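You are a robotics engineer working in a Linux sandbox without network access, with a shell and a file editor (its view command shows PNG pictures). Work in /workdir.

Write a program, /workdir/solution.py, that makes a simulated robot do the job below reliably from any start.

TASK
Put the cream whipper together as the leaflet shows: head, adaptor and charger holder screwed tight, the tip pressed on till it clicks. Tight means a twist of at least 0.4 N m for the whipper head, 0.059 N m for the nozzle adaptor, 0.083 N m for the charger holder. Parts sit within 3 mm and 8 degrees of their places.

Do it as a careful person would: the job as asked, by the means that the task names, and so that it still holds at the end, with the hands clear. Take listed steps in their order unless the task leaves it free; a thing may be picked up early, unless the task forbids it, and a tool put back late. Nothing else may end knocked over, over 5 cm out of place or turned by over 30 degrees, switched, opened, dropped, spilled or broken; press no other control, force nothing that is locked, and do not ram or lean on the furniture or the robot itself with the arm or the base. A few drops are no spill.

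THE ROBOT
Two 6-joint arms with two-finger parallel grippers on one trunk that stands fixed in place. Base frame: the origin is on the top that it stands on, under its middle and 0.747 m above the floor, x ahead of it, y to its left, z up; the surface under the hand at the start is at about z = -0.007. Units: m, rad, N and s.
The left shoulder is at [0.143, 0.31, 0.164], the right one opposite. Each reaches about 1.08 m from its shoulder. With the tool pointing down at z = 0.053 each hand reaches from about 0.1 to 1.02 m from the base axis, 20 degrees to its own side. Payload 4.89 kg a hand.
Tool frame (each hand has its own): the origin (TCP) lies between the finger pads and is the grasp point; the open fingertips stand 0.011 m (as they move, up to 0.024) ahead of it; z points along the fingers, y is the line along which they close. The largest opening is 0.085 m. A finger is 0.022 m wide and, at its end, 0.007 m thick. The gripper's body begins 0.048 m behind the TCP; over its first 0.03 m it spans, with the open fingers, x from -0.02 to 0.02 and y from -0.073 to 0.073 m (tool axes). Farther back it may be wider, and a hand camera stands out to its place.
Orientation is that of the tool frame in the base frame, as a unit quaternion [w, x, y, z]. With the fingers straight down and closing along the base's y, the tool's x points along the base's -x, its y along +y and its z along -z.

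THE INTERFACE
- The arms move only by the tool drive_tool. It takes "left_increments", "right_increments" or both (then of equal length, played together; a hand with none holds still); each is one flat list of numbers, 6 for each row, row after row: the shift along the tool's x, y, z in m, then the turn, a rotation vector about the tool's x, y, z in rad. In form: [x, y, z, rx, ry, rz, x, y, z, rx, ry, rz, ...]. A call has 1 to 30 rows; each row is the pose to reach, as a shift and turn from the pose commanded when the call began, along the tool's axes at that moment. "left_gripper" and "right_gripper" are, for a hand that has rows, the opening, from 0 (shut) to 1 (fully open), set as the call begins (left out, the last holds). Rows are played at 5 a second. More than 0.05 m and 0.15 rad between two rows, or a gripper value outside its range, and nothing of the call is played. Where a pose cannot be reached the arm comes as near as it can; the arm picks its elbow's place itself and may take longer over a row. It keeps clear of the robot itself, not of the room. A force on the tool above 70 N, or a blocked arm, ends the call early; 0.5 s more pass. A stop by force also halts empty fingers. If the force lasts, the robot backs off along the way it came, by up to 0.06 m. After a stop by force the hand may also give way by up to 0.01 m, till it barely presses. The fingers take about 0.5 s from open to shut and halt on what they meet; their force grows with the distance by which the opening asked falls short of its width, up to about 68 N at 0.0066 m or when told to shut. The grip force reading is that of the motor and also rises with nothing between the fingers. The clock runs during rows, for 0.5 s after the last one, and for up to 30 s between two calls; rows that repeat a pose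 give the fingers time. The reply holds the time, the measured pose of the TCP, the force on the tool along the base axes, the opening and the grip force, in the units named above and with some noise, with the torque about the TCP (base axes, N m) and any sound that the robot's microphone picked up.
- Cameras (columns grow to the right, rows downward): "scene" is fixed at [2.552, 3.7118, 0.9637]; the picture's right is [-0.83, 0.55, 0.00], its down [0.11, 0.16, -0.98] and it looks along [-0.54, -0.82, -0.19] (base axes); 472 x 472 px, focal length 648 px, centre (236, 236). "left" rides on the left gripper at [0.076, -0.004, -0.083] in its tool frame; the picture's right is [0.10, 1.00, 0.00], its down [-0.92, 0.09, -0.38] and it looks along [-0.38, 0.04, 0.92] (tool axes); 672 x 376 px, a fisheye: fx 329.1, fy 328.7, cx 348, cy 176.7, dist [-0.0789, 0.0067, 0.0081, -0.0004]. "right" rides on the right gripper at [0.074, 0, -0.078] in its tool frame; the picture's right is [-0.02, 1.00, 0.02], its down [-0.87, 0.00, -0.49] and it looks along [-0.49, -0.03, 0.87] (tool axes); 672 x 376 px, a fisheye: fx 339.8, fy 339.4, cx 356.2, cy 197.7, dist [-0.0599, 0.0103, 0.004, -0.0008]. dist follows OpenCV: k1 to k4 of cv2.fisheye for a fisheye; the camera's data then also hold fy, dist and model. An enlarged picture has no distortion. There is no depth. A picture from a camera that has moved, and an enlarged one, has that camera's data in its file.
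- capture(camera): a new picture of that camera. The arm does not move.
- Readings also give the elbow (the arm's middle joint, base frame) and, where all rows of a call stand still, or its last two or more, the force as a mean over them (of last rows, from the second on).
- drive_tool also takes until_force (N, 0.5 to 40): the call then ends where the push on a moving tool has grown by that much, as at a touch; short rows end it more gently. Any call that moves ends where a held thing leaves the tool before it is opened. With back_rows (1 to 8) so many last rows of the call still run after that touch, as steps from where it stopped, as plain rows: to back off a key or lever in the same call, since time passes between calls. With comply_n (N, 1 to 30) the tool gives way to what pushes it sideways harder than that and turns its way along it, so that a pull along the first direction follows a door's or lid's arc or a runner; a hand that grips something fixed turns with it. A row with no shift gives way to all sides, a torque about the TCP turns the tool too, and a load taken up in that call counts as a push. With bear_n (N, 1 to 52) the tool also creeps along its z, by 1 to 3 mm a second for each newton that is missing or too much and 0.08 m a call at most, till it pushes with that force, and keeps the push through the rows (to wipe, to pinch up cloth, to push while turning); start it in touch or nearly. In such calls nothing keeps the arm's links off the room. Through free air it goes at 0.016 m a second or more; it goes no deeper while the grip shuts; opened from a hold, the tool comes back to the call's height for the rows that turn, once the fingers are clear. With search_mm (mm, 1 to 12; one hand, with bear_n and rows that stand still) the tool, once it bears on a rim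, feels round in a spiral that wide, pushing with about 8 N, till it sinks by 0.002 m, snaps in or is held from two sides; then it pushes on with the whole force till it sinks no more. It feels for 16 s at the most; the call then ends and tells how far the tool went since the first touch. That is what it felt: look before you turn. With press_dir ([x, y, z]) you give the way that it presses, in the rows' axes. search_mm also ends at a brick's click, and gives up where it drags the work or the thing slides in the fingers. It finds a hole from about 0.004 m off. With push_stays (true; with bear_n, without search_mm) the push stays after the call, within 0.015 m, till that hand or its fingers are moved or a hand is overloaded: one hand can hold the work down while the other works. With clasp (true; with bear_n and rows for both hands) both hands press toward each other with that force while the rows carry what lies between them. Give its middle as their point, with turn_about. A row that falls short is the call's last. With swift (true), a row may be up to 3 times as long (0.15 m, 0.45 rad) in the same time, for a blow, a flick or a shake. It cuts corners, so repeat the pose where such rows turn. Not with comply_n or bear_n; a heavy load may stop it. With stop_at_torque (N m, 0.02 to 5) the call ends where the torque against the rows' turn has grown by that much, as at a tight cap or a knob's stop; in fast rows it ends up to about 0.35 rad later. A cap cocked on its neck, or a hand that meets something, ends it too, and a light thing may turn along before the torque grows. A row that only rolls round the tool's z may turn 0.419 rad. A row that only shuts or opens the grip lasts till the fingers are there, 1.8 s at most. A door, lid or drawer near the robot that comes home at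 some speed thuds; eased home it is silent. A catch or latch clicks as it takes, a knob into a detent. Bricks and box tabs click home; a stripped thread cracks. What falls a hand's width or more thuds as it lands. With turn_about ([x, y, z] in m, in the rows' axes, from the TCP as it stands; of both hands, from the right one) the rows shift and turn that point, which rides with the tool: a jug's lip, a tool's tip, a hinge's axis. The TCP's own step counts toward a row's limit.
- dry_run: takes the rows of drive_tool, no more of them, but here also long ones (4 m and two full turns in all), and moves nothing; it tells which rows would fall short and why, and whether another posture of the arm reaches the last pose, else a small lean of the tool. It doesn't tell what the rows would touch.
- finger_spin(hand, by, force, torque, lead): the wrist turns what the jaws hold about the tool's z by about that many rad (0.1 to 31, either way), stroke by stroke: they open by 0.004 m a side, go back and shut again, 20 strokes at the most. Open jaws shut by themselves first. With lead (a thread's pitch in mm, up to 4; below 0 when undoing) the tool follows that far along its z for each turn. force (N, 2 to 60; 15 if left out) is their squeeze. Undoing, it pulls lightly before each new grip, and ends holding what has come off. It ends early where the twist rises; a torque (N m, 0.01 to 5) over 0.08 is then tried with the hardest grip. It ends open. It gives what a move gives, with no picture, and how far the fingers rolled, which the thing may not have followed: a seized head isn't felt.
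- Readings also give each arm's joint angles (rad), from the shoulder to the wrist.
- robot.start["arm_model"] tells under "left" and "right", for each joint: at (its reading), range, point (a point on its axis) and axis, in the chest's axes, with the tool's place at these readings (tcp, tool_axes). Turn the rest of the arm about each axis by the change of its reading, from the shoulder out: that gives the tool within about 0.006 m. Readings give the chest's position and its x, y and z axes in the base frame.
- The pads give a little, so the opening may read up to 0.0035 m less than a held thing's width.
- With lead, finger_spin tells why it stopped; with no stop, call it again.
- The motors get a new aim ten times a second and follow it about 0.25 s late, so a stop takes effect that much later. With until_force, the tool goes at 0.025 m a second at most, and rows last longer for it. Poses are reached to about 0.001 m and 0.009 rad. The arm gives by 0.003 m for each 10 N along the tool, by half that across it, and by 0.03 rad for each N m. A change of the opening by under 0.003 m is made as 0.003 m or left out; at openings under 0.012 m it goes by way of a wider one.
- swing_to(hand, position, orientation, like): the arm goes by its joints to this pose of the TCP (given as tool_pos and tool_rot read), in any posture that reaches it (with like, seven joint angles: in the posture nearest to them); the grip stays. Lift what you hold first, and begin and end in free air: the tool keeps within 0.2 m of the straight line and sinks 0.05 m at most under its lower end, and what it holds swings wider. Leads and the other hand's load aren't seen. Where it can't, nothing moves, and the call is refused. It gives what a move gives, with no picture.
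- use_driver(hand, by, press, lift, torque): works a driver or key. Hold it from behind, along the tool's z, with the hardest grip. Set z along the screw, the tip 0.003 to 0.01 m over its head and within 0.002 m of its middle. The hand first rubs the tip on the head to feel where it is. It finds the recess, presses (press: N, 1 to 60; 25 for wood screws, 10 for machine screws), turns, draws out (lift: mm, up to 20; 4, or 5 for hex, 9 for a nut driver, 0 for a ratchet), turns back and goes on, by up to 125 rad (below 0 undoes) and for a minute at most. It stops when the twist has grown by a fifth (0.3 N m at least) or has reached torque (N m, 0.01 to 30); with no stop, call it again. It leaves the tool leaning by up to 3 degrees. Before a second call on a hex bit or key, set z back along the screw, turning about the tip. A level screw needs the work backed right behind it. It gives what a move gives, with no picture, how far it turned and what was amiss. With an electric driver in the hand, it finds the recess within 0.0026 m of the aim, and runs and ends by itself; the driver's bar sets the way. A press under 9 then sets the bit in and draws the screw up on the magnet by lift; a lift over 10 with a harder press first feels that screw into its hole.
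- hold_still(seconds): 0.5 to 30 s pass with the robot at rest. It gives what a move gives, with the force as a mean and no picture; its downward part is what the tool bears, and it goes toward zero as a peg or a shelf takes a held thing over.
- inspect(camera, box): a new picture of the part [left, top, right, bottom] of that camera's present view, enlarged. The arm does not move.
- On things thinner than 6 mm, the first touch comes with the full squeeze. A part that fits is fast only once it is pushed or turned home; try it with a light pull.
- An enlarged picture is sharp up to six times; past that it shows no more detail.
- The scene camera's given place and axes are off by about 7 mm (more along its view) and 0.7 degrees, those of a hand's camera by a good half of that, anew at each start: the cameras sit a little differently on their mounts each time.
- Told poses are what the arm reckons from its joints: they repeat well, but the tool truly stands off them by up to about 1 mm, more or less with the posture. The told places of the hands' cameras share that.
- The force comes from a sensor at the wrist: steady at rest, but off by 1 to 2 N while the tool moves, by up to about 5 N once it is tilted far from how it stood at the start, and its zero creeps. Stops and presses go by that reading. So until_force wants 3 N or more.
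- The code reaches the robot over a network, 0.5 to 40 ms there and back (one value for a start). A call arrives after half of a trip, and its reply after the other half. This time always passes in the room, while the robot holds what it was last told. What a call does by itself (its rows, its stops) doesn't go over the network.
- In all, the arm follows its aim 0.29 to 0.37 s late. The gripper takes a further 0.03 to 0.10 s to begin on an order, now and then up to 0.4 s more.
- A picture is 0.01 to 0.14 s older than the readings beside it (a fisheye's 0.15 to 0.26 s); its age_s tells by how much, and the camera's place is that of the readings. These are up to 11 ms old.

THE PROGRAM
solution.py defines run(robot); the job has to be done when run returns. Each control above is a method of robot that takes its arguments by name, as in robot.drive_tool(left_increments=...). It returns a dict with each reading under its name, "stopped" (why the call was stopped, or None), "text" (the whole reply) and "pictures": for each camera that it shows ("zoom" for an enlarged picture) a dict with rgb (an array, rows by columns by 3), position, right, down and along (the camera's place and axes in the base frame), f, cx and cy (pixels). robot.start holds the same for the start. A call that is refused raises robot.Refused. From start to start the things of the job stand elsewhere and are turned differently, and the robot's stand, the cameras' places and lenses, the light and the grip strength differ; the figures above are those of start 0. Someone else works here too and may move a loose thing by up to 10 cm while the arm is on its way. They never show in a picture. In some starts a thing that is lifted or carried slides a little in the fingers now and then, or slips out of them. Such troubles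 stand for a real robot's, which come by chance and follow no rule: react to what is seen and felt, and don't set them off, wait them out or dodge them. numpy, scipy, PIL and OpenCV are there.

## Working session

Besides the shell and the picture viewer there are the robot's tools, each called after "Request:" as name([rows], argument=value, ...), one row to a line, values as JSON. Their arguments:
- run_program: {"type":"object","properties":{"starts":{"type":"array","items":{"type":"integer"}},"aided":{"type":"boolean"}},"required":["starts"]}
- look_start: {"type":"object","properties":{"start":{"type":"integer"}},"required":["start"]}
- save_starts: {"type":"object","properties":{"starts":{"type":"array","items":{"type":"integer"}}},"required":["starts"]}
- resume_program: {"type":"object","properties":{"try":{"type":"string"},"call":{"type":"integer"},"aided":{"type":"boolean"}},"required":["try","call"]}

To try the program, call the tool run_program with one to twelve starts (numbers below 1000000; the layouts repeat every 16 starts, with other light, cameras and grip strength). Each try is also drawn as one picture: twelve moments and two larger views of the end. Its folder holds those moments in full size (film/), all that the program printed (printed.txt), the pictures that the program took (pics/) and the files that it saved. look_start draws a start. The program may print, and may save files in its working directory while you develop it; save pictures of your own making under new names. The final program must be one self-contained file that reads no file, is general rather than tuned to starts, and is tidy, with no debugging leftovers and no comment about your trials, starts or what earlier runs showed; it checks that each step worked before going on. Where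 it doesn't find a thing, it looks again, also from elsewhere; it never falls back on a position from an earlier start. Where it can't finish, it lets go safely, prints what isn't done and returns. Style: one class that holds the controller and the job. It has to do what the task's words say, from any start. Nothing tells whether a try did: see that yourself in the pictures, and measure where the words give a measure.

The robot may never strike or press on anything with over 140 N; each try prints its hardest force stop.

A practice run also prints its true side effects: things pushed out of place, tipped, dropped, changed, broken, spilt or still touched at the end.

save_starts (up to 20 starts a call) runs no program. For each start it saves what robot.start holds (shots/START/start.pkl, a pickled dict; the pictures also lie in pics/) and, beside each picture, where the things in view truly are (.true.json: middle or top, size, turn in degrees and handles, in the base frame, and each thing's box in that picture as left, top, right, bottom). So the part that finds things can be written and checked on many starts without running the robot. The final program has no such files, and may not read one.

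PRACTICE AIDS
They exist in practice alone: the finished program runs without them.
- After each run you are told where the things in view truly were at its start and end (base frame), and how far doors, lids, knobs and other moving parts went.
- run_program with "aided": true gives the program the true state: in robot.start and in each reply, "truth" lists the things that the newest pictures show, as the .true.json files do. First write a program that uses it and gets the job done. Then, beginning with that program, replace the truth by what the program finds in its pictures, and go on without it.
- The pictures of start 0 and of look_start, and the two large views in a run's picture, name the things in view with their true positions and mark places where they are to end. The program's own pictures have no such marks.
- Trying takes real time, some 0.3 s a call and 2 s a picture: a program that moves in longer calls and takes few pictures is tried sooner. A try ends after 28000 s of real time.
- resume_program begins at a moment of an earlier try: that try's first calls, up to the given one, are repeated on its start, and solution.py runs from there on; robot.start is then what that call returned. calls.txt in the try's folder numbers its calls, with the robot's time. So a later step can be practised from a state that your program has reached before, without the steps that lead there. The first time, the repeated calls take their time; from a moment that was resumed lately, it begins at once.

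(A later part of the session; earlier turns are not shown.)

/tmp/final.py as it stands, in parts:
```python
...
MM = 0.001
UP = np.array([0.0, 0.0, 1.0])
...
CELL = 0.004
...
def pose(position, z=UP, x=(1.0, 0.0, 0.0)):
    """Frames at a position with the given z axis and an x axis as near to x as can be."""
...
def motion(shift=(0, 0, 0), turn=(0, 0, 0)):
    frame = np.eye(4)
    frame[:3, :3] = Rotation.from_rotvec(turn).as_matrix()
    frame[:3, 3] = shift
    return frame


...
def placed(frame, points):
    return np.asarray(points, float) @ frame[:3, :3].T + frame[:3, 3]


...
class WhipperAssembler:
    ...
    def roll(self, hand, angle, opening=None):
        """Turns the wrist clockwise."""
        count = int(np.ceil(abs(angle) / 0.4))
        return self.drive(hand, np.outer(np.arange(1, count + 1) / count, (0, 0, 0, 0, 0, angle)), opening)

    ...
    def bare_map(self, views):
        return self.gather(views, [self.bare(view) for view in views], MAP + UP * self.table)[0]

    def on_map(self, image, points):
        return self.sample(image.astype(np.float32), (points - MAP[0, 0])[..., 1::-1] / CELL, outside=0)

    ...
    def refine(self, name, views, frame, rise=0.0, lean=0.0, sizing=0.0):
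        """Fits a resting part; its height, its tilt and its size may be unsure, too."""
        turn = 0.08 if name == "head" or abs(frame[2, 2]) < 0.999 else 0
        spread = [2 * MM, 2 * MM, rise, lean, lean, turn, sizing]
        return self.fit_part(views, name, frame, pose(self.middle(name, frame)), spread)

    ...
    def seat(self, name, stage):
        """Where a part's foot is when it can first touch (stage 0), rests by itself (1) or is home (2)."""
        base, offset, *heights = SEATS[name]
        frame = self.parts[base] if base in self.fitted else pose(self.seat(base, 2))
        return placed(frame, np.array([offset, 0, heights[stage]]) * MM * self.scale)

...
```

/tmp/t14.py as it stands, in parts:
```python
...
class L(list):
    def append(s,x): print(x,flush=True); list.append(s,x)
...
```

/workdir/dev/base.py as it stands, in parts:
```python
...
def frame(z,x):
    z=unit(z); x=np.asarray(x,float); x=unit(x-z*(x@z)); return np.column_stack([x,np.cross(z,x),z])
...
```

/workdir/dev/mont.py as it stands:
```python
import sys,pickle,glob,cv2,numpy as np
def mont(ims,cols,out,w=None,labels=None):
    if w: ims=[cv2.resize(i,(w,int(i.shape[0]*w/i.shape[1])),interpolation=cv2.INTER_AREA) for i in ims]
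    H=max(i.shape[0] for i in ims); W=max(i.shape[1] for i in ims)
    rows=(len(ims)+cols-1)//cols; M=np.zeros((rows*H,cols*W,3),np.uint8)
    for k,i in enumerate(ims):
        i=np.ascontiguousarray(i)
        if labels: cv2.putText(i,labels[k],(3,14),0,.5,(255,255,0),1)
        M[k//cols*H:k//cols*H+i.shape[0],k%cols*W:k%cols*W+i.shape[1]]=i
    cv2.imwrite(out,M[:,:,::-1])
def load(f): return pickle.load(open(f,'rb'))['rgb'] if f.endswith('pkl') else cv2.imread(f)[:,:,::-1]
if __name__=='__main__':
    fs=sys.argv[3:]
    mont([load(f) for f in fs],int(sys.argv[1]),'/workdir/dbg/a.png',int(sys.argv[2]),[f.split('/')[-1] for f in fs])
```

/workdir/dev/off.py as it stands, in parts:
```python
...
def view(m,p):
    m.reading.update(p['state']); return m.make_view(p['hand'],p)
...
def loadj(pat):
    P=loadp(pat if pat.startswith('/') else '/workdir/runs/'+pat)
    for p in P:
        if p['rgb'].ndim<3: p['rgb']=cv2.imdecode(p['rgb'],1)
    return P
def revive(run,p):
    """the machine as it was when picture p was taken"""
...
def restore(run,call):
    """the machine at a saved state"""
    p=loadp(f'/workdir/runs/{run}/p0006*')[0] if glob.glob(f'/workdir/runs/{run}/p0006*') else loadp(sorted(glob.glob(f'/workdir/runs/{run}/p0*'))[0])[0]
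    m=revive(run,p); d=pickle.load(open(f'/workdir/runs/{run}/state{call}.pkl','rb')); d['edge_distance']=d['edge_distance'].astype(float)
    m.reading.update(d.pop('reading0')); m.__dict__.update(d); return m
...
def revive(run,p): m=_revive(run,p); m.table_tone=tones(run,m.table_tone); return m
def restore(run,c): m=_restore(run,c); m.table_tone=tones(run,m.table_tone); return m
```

View /workdir/dbg/a.png

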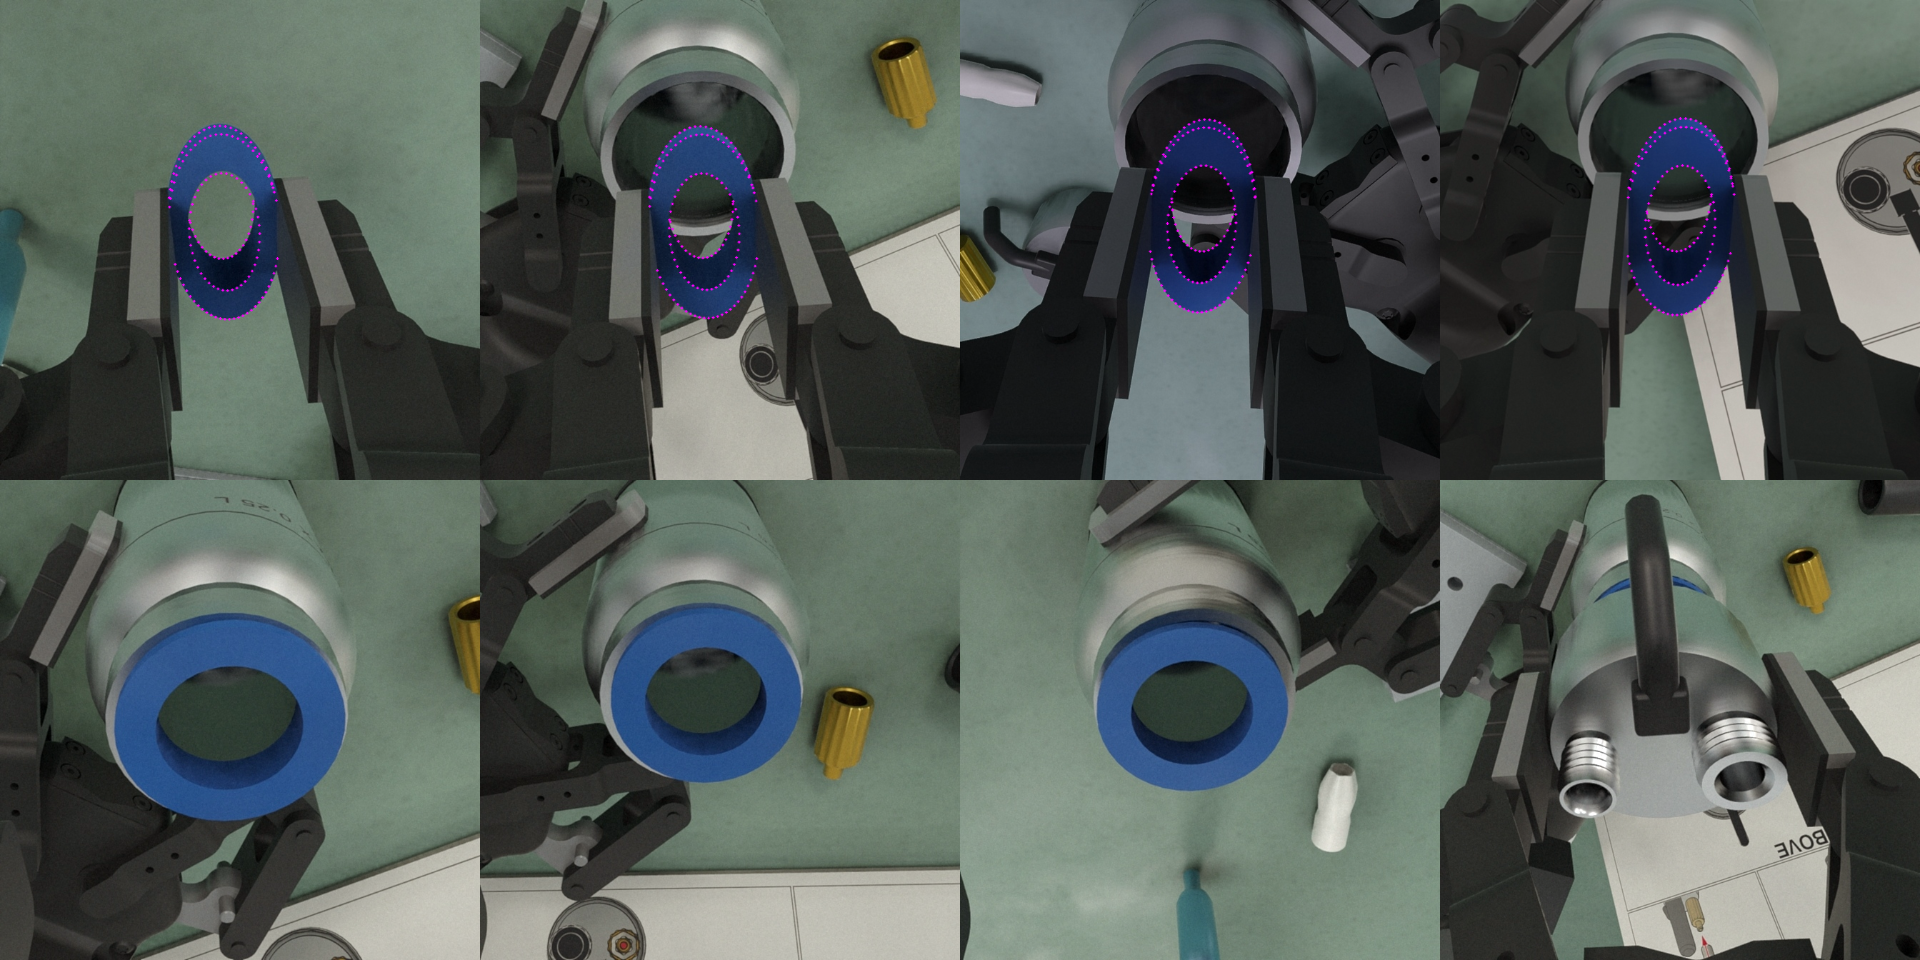

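```bash
cd /workdir/dev; cat > gk3.py <<'E'
exec(open('off.py').read())
for d in sorted(glob.glob('/workdir/runs/106_start*')+glob.glob('/workdir/runs/093_start*')+glob.glob('/workdir/runs/088_start*')):
    run=d.split('/')[-1]; out=[]
    P=[p for p in loadj(d+'/p*_measure_bottle.pkl') if 'gasket' in p['me']['fitted']][:2]
    for Q in (loadj(d+'/p*_x_check.pkl')[-1:],P):
        if not Q: continue
        m=revive(run,Q[-1]); V=[view(m,p) for p in Q]; F=pose(m.seat('gasket',2))
        fit=m.refine('gasket',V,F,1*MM,.05); fit=m.refine('gasket',V,fit.frame,1*MM,.05)
        out.append('q%.2f tilt %.1f d%s'%(fit.quality,np.degrees(np.arccos(fit.frame[2,2])),(1e3*(fit.frame-F)[:3,3]).round(1)))
    print(run,' | '.join(out),flush=True)
E
timeout 500 python3 gk3.py; grep -n "def roll\b" -A8 ../src/10_robot.py; grep -n "def roll_left" -A5 ../src/10_robot.py;  grep -h -B12 "HOME gasket" ../runs/106_start246/log.txt | cut -c1-200; grep -h "HOME gasket" ../runs/106*/log.txt | awk '{printf "%s ",$4}'
```

```text
088_start176 q0.53 tilt 0.7 d[ 0.4 -0.7  1.5]
088_start177 q0.45 tilt 0.4 d[ 0.9 -0.9 -0.8]
088_start178 q0.49 tilt 0.2 d[ 0.5 -0.1 -0.3]
088_start179 q0.64 tilt 0.6 d[ 0.6 -0.1 -0.5]
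088_start180 q0.57 tilt 0.3 d[0.4 0.6 0.3]
088_start181 q0.74 tilt 0.2 d[0.6 0.6 1.4]
088_start182 q0.56 tilt 0.3 d[-0.5  1.2  0.9]
088_start183 q0.63 tilt 0.1 d[ 0.4  1.  -1. ]
088_start184 q0.44 tilt 0.2 d[ 0.9 -0.6  0.6]
088_start185 q0.67 tilt 0.1 d[0.3 0.1 0.7]
088_start186 q0.69 tilt 0.2 d[ 0.7 -0.4  0.2]
088_start187 q0.56 tilt 0.1 d[-0.2  0.3 -1.3]
093_start188 q0.47 tilt 0.4 d[-0.   1.4 -0.1]
093_start224 q0.46 tilt 0.2 d[0.8 0.5 0.5]
093_start225 q0.45 tilt 0.3 d[ 0.8 -1.6 -0.6]
093_start226 q0.51 tilt 0.2 d[ 0.4 -0.5  0.4]
093_start227 q0.49 tilt 1.2 d[ 0.4 -0.3 -0.3]
093_start228 q0.50 tilt 0.2 d[0.6 0.9 0.9]
093_start229 q0.47 tilt 0.5 d[-0.2  0.7  0.3]
093_start230 
093_start231 q0.55 tilt 0.3 d[ 0.7  0.3 -1. ]
093_start232 q0.65 tilt 0.3 d[0.6 0.6 1.2]
093_start233 q0.49 tilt 0.2 d[-1.   0.6  1. ]
093_start234 q0.70 tilt 0.1 d[ 0.4  0.1 -0.2]
106_start235 
106_start236 q0.76 tilt 0.2 d[-0.6  0.3 -0.3] | q0.58 tilt 0.1 d[-0.2  0.6 -0.9]
106_start237 q0.70 tilt 0.4 d[ 1.1  0.  -1.3] | q0.62 tilt 0.8 d[ 0.6  0.3 -0.5]
106_start238 q0.71 tilt 0.1 d[-0.   1.7  0.9] | q0.55 tilt 0.2 d[-0.4  1.8  0.6]
106_start239 q0.70 tilt 0.1 d[-0.6  0.8 -0.6] | q0.72 tilt 0.2 d[-0.5  0.5 -0.6]
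106_start240 q0.80 tilt 0.1 d[ 0.7 -0.5  0.2] | q0.58 tilt 0.1 d[ 0.8 -0.2 -0.3]
106_start241 q0.57 tilt 2.0 d[ 3.8 -2.9 -7.8] | q0.32 tilt 3.9 d[-1.  -1.  -0.6]
106_start242 q0.65 tilt 0.3 d[ 0.1 -0.4  0.5] | q0.50 tilt 0.5 d[ 0.2 -0.5  0.1]
106_start243 q0.72 tilt 0.1 d[-0.3 -0.7  1.1] | q0.54 tilt 0.8 d[ 0.5 -0.3  0.1]
106_start244 q0.75 tilt 0.1 d[0.5 1.  0.9] | q0.72 tilt 0.1 d[0.1 1.2 0.2]
106_start245 q0.77 tilt 0.1 d[0.4 0.7 0.9] | q0.73 tilt 0.1 d[0.6 0.5 0.5]
106_start246 q0.79 tilt 0.1 d[-0.4  1.9  0.6] | q0.65 tilt 0.1 d[-0.3  1.7  0. ]
118:    def roll(self, hand, angle, opening=None):
119-        """Turns the wrist clockwise."""
120-        count = int(np.ceil(abs(angle) / 0.4))
121-        return self.drive(hand, np.outer(np.arange(1, count + 1) / count, (0, 0, 0, 0, 0, angle)), opening)
122-
123-    def follow(self, hand, route):
124-        """Plays a finely sampled route of joint angles as rows."""
125-        frames = self.skeleton(hand, route)[0]
126-        steps = step_between(frames[:-1], frames[1:])
57:    def roll_left(hand, q):
58-        """How far a wrist can still turn clockwise."""
59-        return JOINT_HIGH[5] - q[..., 5] * MIRROR[hand][1]
60-
61-    def drive(self, hand, rows, opening=None, **options):
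62-        options[hand + "_increments"] = np.round(rows, 6).ravel().tolist()
#167    . R {'right_gripper': 0.0} [] (369.7 -322.5 22.1) F [0.3, -0.2, 1.8] M [0.06, 0.11, 0.01] w 0.0208
#170 grip gasket [0.54, 0.55] (1.1 0.0 -1.3) 0.5deg 
#173 grip gasket [0.55, 0.59] (-0.2 0.1 -4.6) 0.4deg 
#176 grip gasket [0.6, 0.62] (1.0 -0.0 -1.0) 0.9deg 
#182    . R {'until_force': 4} ['stopped in row 3 (right hand): the force on the tool changed by as much as was asked'] (210.6 38.4 148.4) F [-0.6, 0.1, 0.4] M [0.05, 0.01, 0.0] w 0.0205
#182 foot gasket (0.4 -0.0 6.0)
#183    . R {'bear_n': 10, 'search_mm': 3} ['the right tool went since the first touch: [-0.0022, 0.0002, -0.0045]'] (208.5 38.8 143.3) F [-0.1, -0.1, 8.6] M [0.39, -0.07, -0.15] w 0.0205
#183 foot gasket (-1.8 0.4 1.0)
#189    . R {'until_force': 4} ['stopped in row 6 (right hand): the force on the tool changed by as much as was asked'] (208.4 39.4 156.4) F [0.4, 0.1, 0.9] M [-0.02, 0.04, 0.0] w 0.0315
#190    . R {'bear_n': 32} [] (209.2 40.8 150.9) F [-2.6, -3.4, 31.0] M [-0.16, 0.12, 0.06] w 0.0333
#191    . R {} ['stopped in row 3 (right hand): the held thing left the tool'] (208.4 39.2 178.6) F [0.1, -1.3, 0.2] M [0.18, 0.0, 0.01] w 0.0315
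#195 RING [(36, 1.0)]
#195 HOME gasket (0.6) 
(0.3) (-1.0) (0.9) (0.3) (0.3) (1.3) (0.6) (1.2) (0.5) (0.6) (0.6) 
```

```bash
cd /workdir/dev; cat > l235.py <<'E'
exec(open('off.py').read())
run='106_start235'
P=[p for p in loadj(run+'/p*calibrate*') if 'dist' in p]
m=restore(run,42); V=[view(m,p) for p in P]
bare=m.bare_map(V)
im=np.dstack([bare*255]*3).astype(np.uint8)[::-1,::-1]; im=cv2.resize(im,(902,752))
cv2.imwrite('../dbg/a.png',np.hstack([im,np.vstack([P[2]['rgb'],P[7]['rgb']])])[...,::-1])
cells = np.dstack(np.meshgrid(np.arange(0, 0.8, CELL), np.arange(-0.8, 0.8, CELL), [m.table], indexing="ij"))
R=[]
for angle in np.radians(np.arange(-100, 100, 1.5)):
    frame = motion(turn=UP * angle); turned = m.on_map(bare, placed(frame, cells))
    strip, patch = ndimage.uniform_filter(turned, (5, 95)), ndimage.uniform_filter(turned, 5)
    ends = np.minimum(np.roll(patch, 62, 1), np.roll(patch, -62, 1))
    score = (np.roll(strip, 5, 0) - strip - np.roll(strip, -10, 0) + 0.5 * ends)[5:]
    row, column = np.unravel_index(np.argmax(score), score.shape); R.append((round(float(score.max()),2),round(np.degrees(angle)),row,column))
print(sorted(R)[::-1][:8]); print(m.table_tone)
E
python3 l235.py; cat ../runs/106_start235/log.txt | cut -c1-200; sed -n '/TAKE right tip/,$p' ../runs/106_start245/log.txt | cut -c1-220 | tail -22; grep SITE ../runs/106_start245/log.txt
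```

```text
[(1.39, 38, np.int64(78), np.int64(110)), (1.34, 40, np.int64(75), np.int64(106)), (1.32, 36, np.int64(80), np.int64(115)), (1.24, 41, np.int64(73), np.int64(102)), (1.2, 35, np.int64(82), np.int64(120)), (1.12, 42, np.int64(70), np.int64(98)), (1.09, 34, np.int64(84), np.int64(125)), (1.01, 44, np.int64(67), np.int64(88))]
{('left', True): array([-0.0571,  0.0203,  5.0587], dtype=float32), ('left', False): array([-0.104 , -0.058 ,  5.0797], dtype=float32), ('right', True): array([-0.0833,  0.0196,  4.9592], dtype=float32), ('right', False): array([-0.1193, -0.0254,  4.9662], dtype=float32)}
#42 !! SETBACK IndexError('index 200 is out of bounds for axis 0 with size 200') find_leaflet<survey<persist
#599 TAKE right tip lean 30 to axis 120
#604 sight right tip [0.52] (0.6 0.4 0.0) 
#607    . R {'until_force': 6} [] (168.9 -251.9 23.6) F [1.3, 0.3, 1.3] M [-0.03, 0.09, 0.04] w 0.0284
#608    . R {'right_gripper': 0.0} [] (169.0 -251.8 23.9) F [1.2, 0.4, 1.3] M [-0.03, 0.07, 0.05] w 0.0164
#611 grip tip [0.42, 0.43] (0.2 -0.4 0.3) 0.7deg 
#615 grip tip [0.32, 0.32] (0.4 0.0 -0.1) 0.1deg 
#618    . R {'until_force': 4} ['stopped in row 4 (right hand): the force on the tool changed by as much as was asked'] (270.5 -66.9 197.6) F [-1.0, -0.4, 1.4] M [-0.27, 0.0, -0.15] w 0.0164
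#619    . R {'bear_n': 26} ['the right forearm leant on something, up to 22 N', 'heard: snap'] (270.1 -66.9 187.7) F [-0.9, 2.6, 26.0] M [0.22, 0.14, -0.15] w 0.0164
#619 foot tip (-0.6 0.7 -5.6)
#619 foot tip (-0.6 0.7 -5.6)
#620    . R {} ['the right forearm leant on something, up to 19 N'] (270.1 -66.8 187.8) F [-1.8, 0.0, 1.6] M [-0.24, 0.05, -0.2] w 0.0284
#621    . R {} ['the right forearm leant on something, up to 5 N'] (270.3 -66.2 231.3) F [-1.3, -0.3, 1.1] M [-0.19, 0.03, -0.19] w 0.0284
#623    . R {'right_gripper': 0.0} [] (276.4 -100.3 210.9) F [-1.4, -0.3, 1.4] M [-0.25, 0.02, -0.17] w 0.0
#627    . R {'until_force': 4} ['stopped in row 6 (right hand): the force on the tool changed by as much as was asked'] (267.3 -47.7 231.9) F [0.6, -0.3, 1.2] M [0.02, 0.07, 0.03] w 0.0
#628 HOME tip (0.2) 
#628 ===== add tip True sim 1212s real 3130s
#635 ===== clear_away True sim 1230s real 3161s
#111 SITE True left ('(275.0 -35.0 -4.5)', '(548.1 -268.0 -4.5)', array([ 0.88,  0.41,  2.57,  1.4 , -1.62, -0.  ])) 21s
```

View /workdir/dbg/a.png

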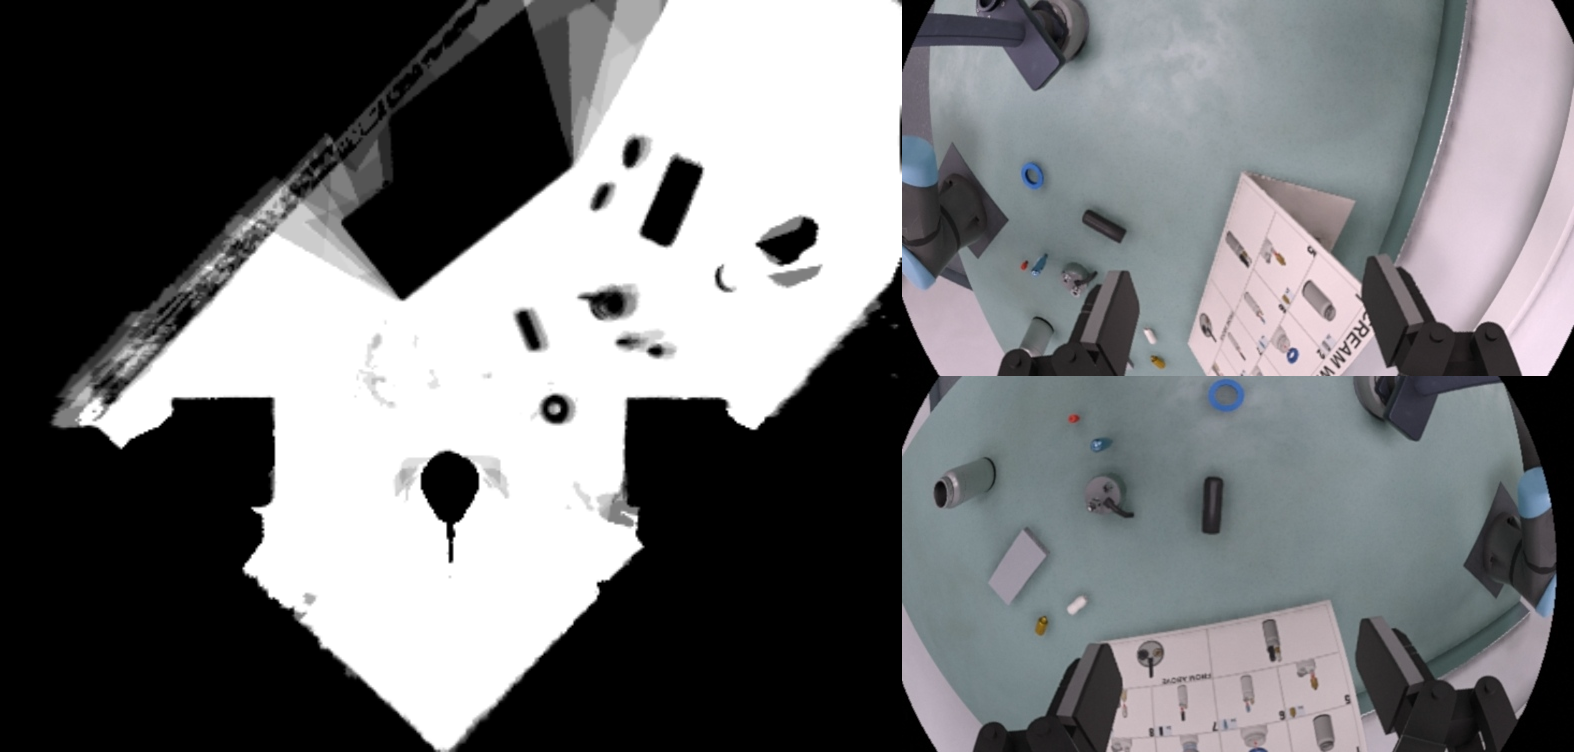

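```bash
cd /workdir; sed -n 1,58p src/10_robot.py; sed -n '/def skeleton/,/def straight_line/p' src/10_robot.py
```

```text
MAST = np.vstack([beads((0, 0, 0), (0, 0, 0.03), 0.057), beads((0, 0, 0.08), (-0.09, 0, 0.1), 0.048),
                  beads((-0.04, 0, 0.1), (-0.13, 0, 0.85), 0.042)])


class WhipperAssembler:
    """The controller and the job."""

    def __init__(self, robot):
        self.robot = robot
        self.reading = dict(robot.start)
        self.held = {hand: None for hand in HANDS}
        self.worker = self.helper = self.hold = self.site = None
        self.parts, self.last_seen = {}, {}
        self.fitted = {"bottle": np.eye(4)}
        self.random = np.random.default_rng(0)
        self.variety = 0.0
        self.clicked = False
        self.scale = 1.05
        self.table = -0.005
        self.edge_distance = np.zeros(MAP.shape[:2])
        self.walls = []
        self.leaflet = np.zeros((0, 4))
        self.clutter = np.zeros((0, 4))
        self.lens, self.told_mount, self.mount, self.table_tone = {}, {}, {}, {}
        self.sections = {name: self.section(profile) for name, profile in PROFILES.items()}
        for hand in HANDS:
            picture = robot.start["pictures"].get(hand) or self.call("capture", camera=hand)["pictures"][hand]
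            self.lens[hand] = {key: picture[key] for key in ("f", "fy", "cx", "cy", "dist") if key in picture}
            camera = pose(picture["position"], picture["along"], picture["right"])
            self.told_mount[hand] = self.mount[hand] = np.linalg.inv(self.tool(hand)) @ camera

    # ------------------------------------------------------------------ readings and plain moves

    def call(self, control, **arguments):
        reply = getattr(self.robot, control)(**arguments)
        self.reading.update(reply)
        self.clicked |= "snap" in reply["text"] or "click" in reply["text"]
        return reply

    def tool(self, hand):
        turn = Rotation.from_quat(np.roll(self.reading[hand + "_tool_rot"], -1))
        return motion(self.reading[hand + "_tool_pos"], turn.as_rotvec())

    def joints(self, hand):
        return np.delete(self.reading[hand + "_joint angles"], 2)

    def width(self, hand):
        return self.reading[hand + "_grip_width"]

    def twist(self, hand):
        return self.reading[hand + "_ft_torque"][2]

    def free_hands(self):
        return [hand for hand in HANDS if not self.held[hand]]

    @staticmethod
    def roll_left(hand, q):
        """How far a wrist can still turn clockwise."""
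    def skeleton(hand, q):
        """Tool frames and links (start, end, radius that the arms keep clear) for rows of joint angles."""
        q = np.atleast_2d(q)
        ahead, side = heading(q[:, 0]), heading(q[:, 0] + np.pi / 2)

        def leaning(angle):
            return np.sin(angle)[:, None] * ahead + np.cos(angle)[:, None] * UP

        pitch = q[:, 1] + q[:, 2] - q[:, 3]
        shoulder = np.tile(SHOULDER, (len(q), 1))
        elbow = shoulder + UPPER_ARM * leaning(q[:, 1])
        wrist = elbow + FOREARM * leaning(q[:, 1] + q[:, 2])
        link = leaning(pitch + np.pi / 2)
        knuckle = wrist + WRIST_SIDE * side
        centre = knuckle + WRIST_LINK * link
        z = np.sin(q[:, 4:5]) * leaning(pitch + np.pi) + np.cos(q[:, 4:5]) * side
        x = -link * np.cos(q[:, 5:]) - np.cross(z, link) * np.sin(q[:, 5:])
        links = [(shoulder - 0.13 * UP, shoulder, 0.1),
                 (shoulder + 0.04 * side, shoulder + 0.15 * side, 0.088),
                 (shoulder + 0.15 * side, elbow + 0.15 * side, 0.076),
                 (elbow + 0.02 * side, elbow + 0.16 * side, 0.095),
                 (elbow + 0.007 * side, wrist + 0.007 * side, 0.058),
                 (wrist - 0.005 * side, wrist + 0.08 * side, 0.064),
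                 (knuckle - 0.022 * link, centre, 0.042),
                 (centre - 0.022 * z, centre + 0.12 * z, 0.042)]
        mirror = MIRROR[hand]
        frames = pose((centre + HAND_LENGTH * z) * mirror, z * mirror, x * mirror)
        return frames, [(a * mirror, b * mirror, radius) for a, b, radius in links]

    @staticmethod
    def solve(hand, frames, flip=1):
        """Joint angles for tool frames, with the wrist flipped if flip is -1; NaN where they are hard to reach."""
        frames = np.reshape(frames, (-1, 4, 4))
        x, z, position = (frames[:, :3, column] * MIRROR[hand] for column in (0, 2, 3))
        centre = position - HAND_LENGTH * z - SHOULDER
        radius = np.hypot(centre[:, 0], centre[:, 1])
        with np.errstate(invalid="ignore"):
            base = np.arctan2(centre[:, 1], centre[:, 0]) - np.arcsin(WRIST_SIDE / radius)
            ahead, side = heading(base), heading(base + np.pi / 2)
            pitch = np.arctan2(-flip * np.sum(z * ahead, 1), -flip * z[:, 2])
            link = np.cos(pitch)[:, None] * ahead - np.sin(pitch)[:, None] * UP
            wrist = centre - WRIST_LINK * link
            out, up = np.sum(wrist * ahead, 1), wrist[:, 2]
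            elbow = np.arccos((out ** 2 + up ** 2 - UPPER_ARM ** 2 - FOREARM ** 2) / (2 * UPPER_ARM * FOREARM))
            lift = np.arctan2(out, up) - np.arctan2(FOREARM * np.sin(elbow), UPPER_ARM + FOREARM * np.cos(elbow))
            roll = np.arctan2(-np.sum(x * np.cross(z, link), 1), -np.sum(x * link, 1))
            q = np.column_stack([base, lift, elbow, lift + elbow - pitch, np.arccos(np.sum(z * side, 1)), roll])
            q[~(np.all((q >= JOINT_LOW) & (q <= JOINT_HIGH), 1) & (radius > 0.17))] = np.nan
        q[:, 4] *= flip
        return q

    @staticmethod
    def fingertip(opening):
        """How far the fingertips stand ahead of the tool's origin."""
        return np.sqrt(0.0572 ** 2 - (opening / 2 - 0.0055) ** 2) - 0.0323

    def hand_boxes(self, hand, opening, closed=None):
        """The hand as boxes (low corner, high corner), with the fingers anywhere from opening to closed."""
        opening = min(opening, OPEN)
        closed = opening if closed is None else closed
        inner, outer = closed / 2, opening / 2
        near, far = self.fingertip(opening), self.fingertip(closed)
        finger = np.array([[(-0.011, inner, near - 0.038), (0.011, outer + 0.0075, far)],
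                           [(-0.008, inner, near - 0.038), (0.008, outer + 0.014, far - 0.004)],
                           [(-0.0135, inner, near - 0.055), (0.0135, outer + 0.031, far - 0.041)],
                           [(-0.0195, inner + 0.003, near - 0.065), (0.0195, outer + 0.016, far - 0.038)]])
        twin = np.sort(finger * [1, -1, 1], axis=1)
        camera = placed(self.mount[hand], (0, 0, -0.016))
        body = [[(-0.02, -0.074, -0.1), (0.02, 0.074, -0.048)],
                [(-0.038, -0.044, -0.13), (0.038, 0.044, -0.1)],
                [(-0.056, -0.018, -0.124), (-0.03, 0.018, -0.085)],
                [camera - 0.018, camera + 0.018]]
        return np.concatenate([finger, twin, body])

    def arm_balls(self, hand, q=None, opening=None):
        frames, links = self.skeleton(hand, self.joints(hand) if q is None else q)
        balls = [beads(a[0], b[0], radius + 0.008) for a, b, radius in links]
        for low, high in self.hand_boxes(hand, self.width(hand) if opening is None else opening):
            radius = min(0.012, np.min(high - low) / 2)
            axes = [np.linspace(a + radius, b - radius, int((b - a) / 0.02) + 1) for a, b in zip(low, high)]
            points = placed(frames[0], grid(*axes))
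            balls.append(np.column_stack([points, np.full(len(points), radius + 0.004)]))
        return np.vstack(balls)

    def profile(self, name):
        return np.array(PROFILES[name]) * MM * self.scale

    def radius(self, name):
        return self.profile(name)[:, 0].max()

    def length(self, name):
        return self.profile(name)[:, 1].max()

    def middle(self, name, frame):
        return placed(frame, UP * self.length(name) / 2)

    def part_balls(self, name, frame):
        radius, length = self.radius(name), self.length(name)
        if radius < 0.018:
            balls = beads(UP * radius * 0.5, UP * (length - radius * 0.6), radius * 1.05)
        else:
            small = min(length / 2, 0.01)
            heights = np.linspace(small, length - small, int(length / 0.012) + 1)
            radii = np.where(heights > 0.108 * self.scale, self.radius("gasket"), radius) - small
            ring = heading(np.arange(14) * np.pi / 7)
            balls = np.array([(*(r * way + h * UP), small * 1.1) for r, h in zip(radii, heights) for way in ring])
        if name == "head":
            extras = [beads(a, b, 5) for a, b in zip(LEVER, LEVER[1:])]
            extras += [(PORTS["valve port"], 0, 33, 7), (PORTS["gas port"], 0, 30, 9.5)]
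            balls = np.vstack([balls, np.vstack(extras) * MM * self.scale])
        return np.column_stack([placed(frame, balls[:, :3]), balls[:, 3]])

    def surroundings(self, without=()):
        """Balls that fill all that stands on the table, but for the robot and the named parts."""
        carried = [grip.name for grip in self.held.values() if grip and grip.carried]
        balls = [self.leaflet, self.clutter]
        balls += [self.part_balls(name, frame) for name, frame in self.parts.items()
                  if name not in without and name not in carried]
        return np.vstack(balls)

    def obstacles(self, hand, without=()):
        return np.vstack([self.surroundings(without), self.arm_balls(OTHER[hand])])

    def floor(self, points):
        """The height of the table, or of an arm's foot plate, under points."""
        ahead, aside = points[..., 0] - SHOULDER[0], np.abs(points[..., 1]) + SHOULDER[1]
        return self.table + 0.012 * (np.maximum(np.abs(ahead), np.abs(aside)) < 0.093)

    def clearance(self, hand, q, balls, opening=None, closed=None, load=None, table_slack=0.0):
        """The room that is left round an arm for each row of joint angles, up to 0.05 m; below 0 it touches."""
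        q = np.atleast_2d(q)
        result = np.full(len(q), -1.0)
        valid = ~np.isnan(q[:, 0])
        if not valid.any():
            return result
        frames, links = self.skeleton(hand, q[valid])
        boxes = self.hand_boxes(hand, self.width(hand) if opening is None else opening, closed)
        balls = np.vstack([MAST, balls])
        centres, radii = balls[:, :3], balls[:, 3]
        squares = np.sum(centres ** 2, 1)

        def to_base(points):
            return np.einsum("nij,kj->nki", frames[:, :3, :3], points) + frames[:, None, :3, 3]

        def squared_distance(a):
            return np.maximum(squares - 2 * a @ centres.T + np.sum(a * a, 1)[:, None], 0)

        corners = np.vstack([grid(*box.T) for box in boxes])
        slack, corners = table_slack * (corners[:, 2] > 0), to_base(corners)
        gaps = [np.full(len(frames), 0.05), (corners[..., 2] - self.floor(corners) + slack).min(1)]
        gaps += [distance - (corners @ normal).max(1) for normal, distance in self.walls]
        for a, b, radius in links[1:]:
            span = np.linalg.norm(b[0] - a[0])
            along = (b - a) @ centres.T / span - np.sum(a * (b - a), 1)[:, None] / span
            nearest = np.clip(along, 0, span)
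            distance = np.sqrt(np.maximum(squared_distance(a) - nearest * (2 * along - nearest), 0))
            distance[:, :len(MAST)] += max(radius - THICKEST, 0)
            gaps.append((distance - radii).min(1) - radius - 0.006)
            gaps.append(np.minimum(a[:, 2], b[:, 2]) - radius - self.table - 0.015)
            gaps += [d - np.maximum(a @ normal, b @ normal) - min(radius, THICKEST) for normal, d in self.walls]
        outer = np.concatenate([corners] + [np.stack([a, (a + b) / 2, b], 1) for a, b, _ in links[5:]], 1)
        padding = np.r_[np.full(corners.shape[1], 0.004), np.full(9, 0.045)]
        for index, (a, b, radius) in enumerate(links[:5]):
            count = corners.shape[1] if index == 4 else len(padding)
            offset, span = outer[:, :count] - a[:, None], (b - a)[:, None]
            part = np.clip(np.sum(offset * span, 2) / np.sum(span * span, 2), 0, 1)
            gaps.append((np.linalg.norm(offset - part[..., None] * span, axis=2) - padding[:count]).min(1) - radius)
        gap = np.min(gaps, 0)
        rows, near = np.nonzero(squared_distance(to_base([(0.02, 0, -0.06)])[:, 0]) < (radii + 0.15) ** 2)
        local = np.einsum("nji,nj->ni", frames[rows, :3, :3], centres[near] - frames[rows, :3, 3])
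        for low, high in boxes:
            np.minimum.at(gap, rows, np.linalg.norm(local - np.clip(local, low, high), axis=1) - radii[near])
        if load is not None:
            for point, radius in zip(to_base(load[:, :3]).transpose(1, 0, 2), load[:, 3]):
                gap = np.minimum(gap, (np.sqrt(squared_distance(point)) - radii).min(1) - radius)
                gap = np.minimum(gap, point[:, 2] - radius - self.floor(point) + table_slack)
        result[valid] = gap
        return result

    def load(self, hand):
        grip = self.held[hand]
        return self.part_balls(grip.name, grip.frame) if grip else None

    # ------------------------------------------------------------------ routes

    @staticmethod
    def joint_line(a, b):
        return np.linspace(a, b, int(np.max(np.abs(b - a) * JOINT_WEIGHT) / 0.025) + 2)

    def straight_line(self, hand, q, shift):
```

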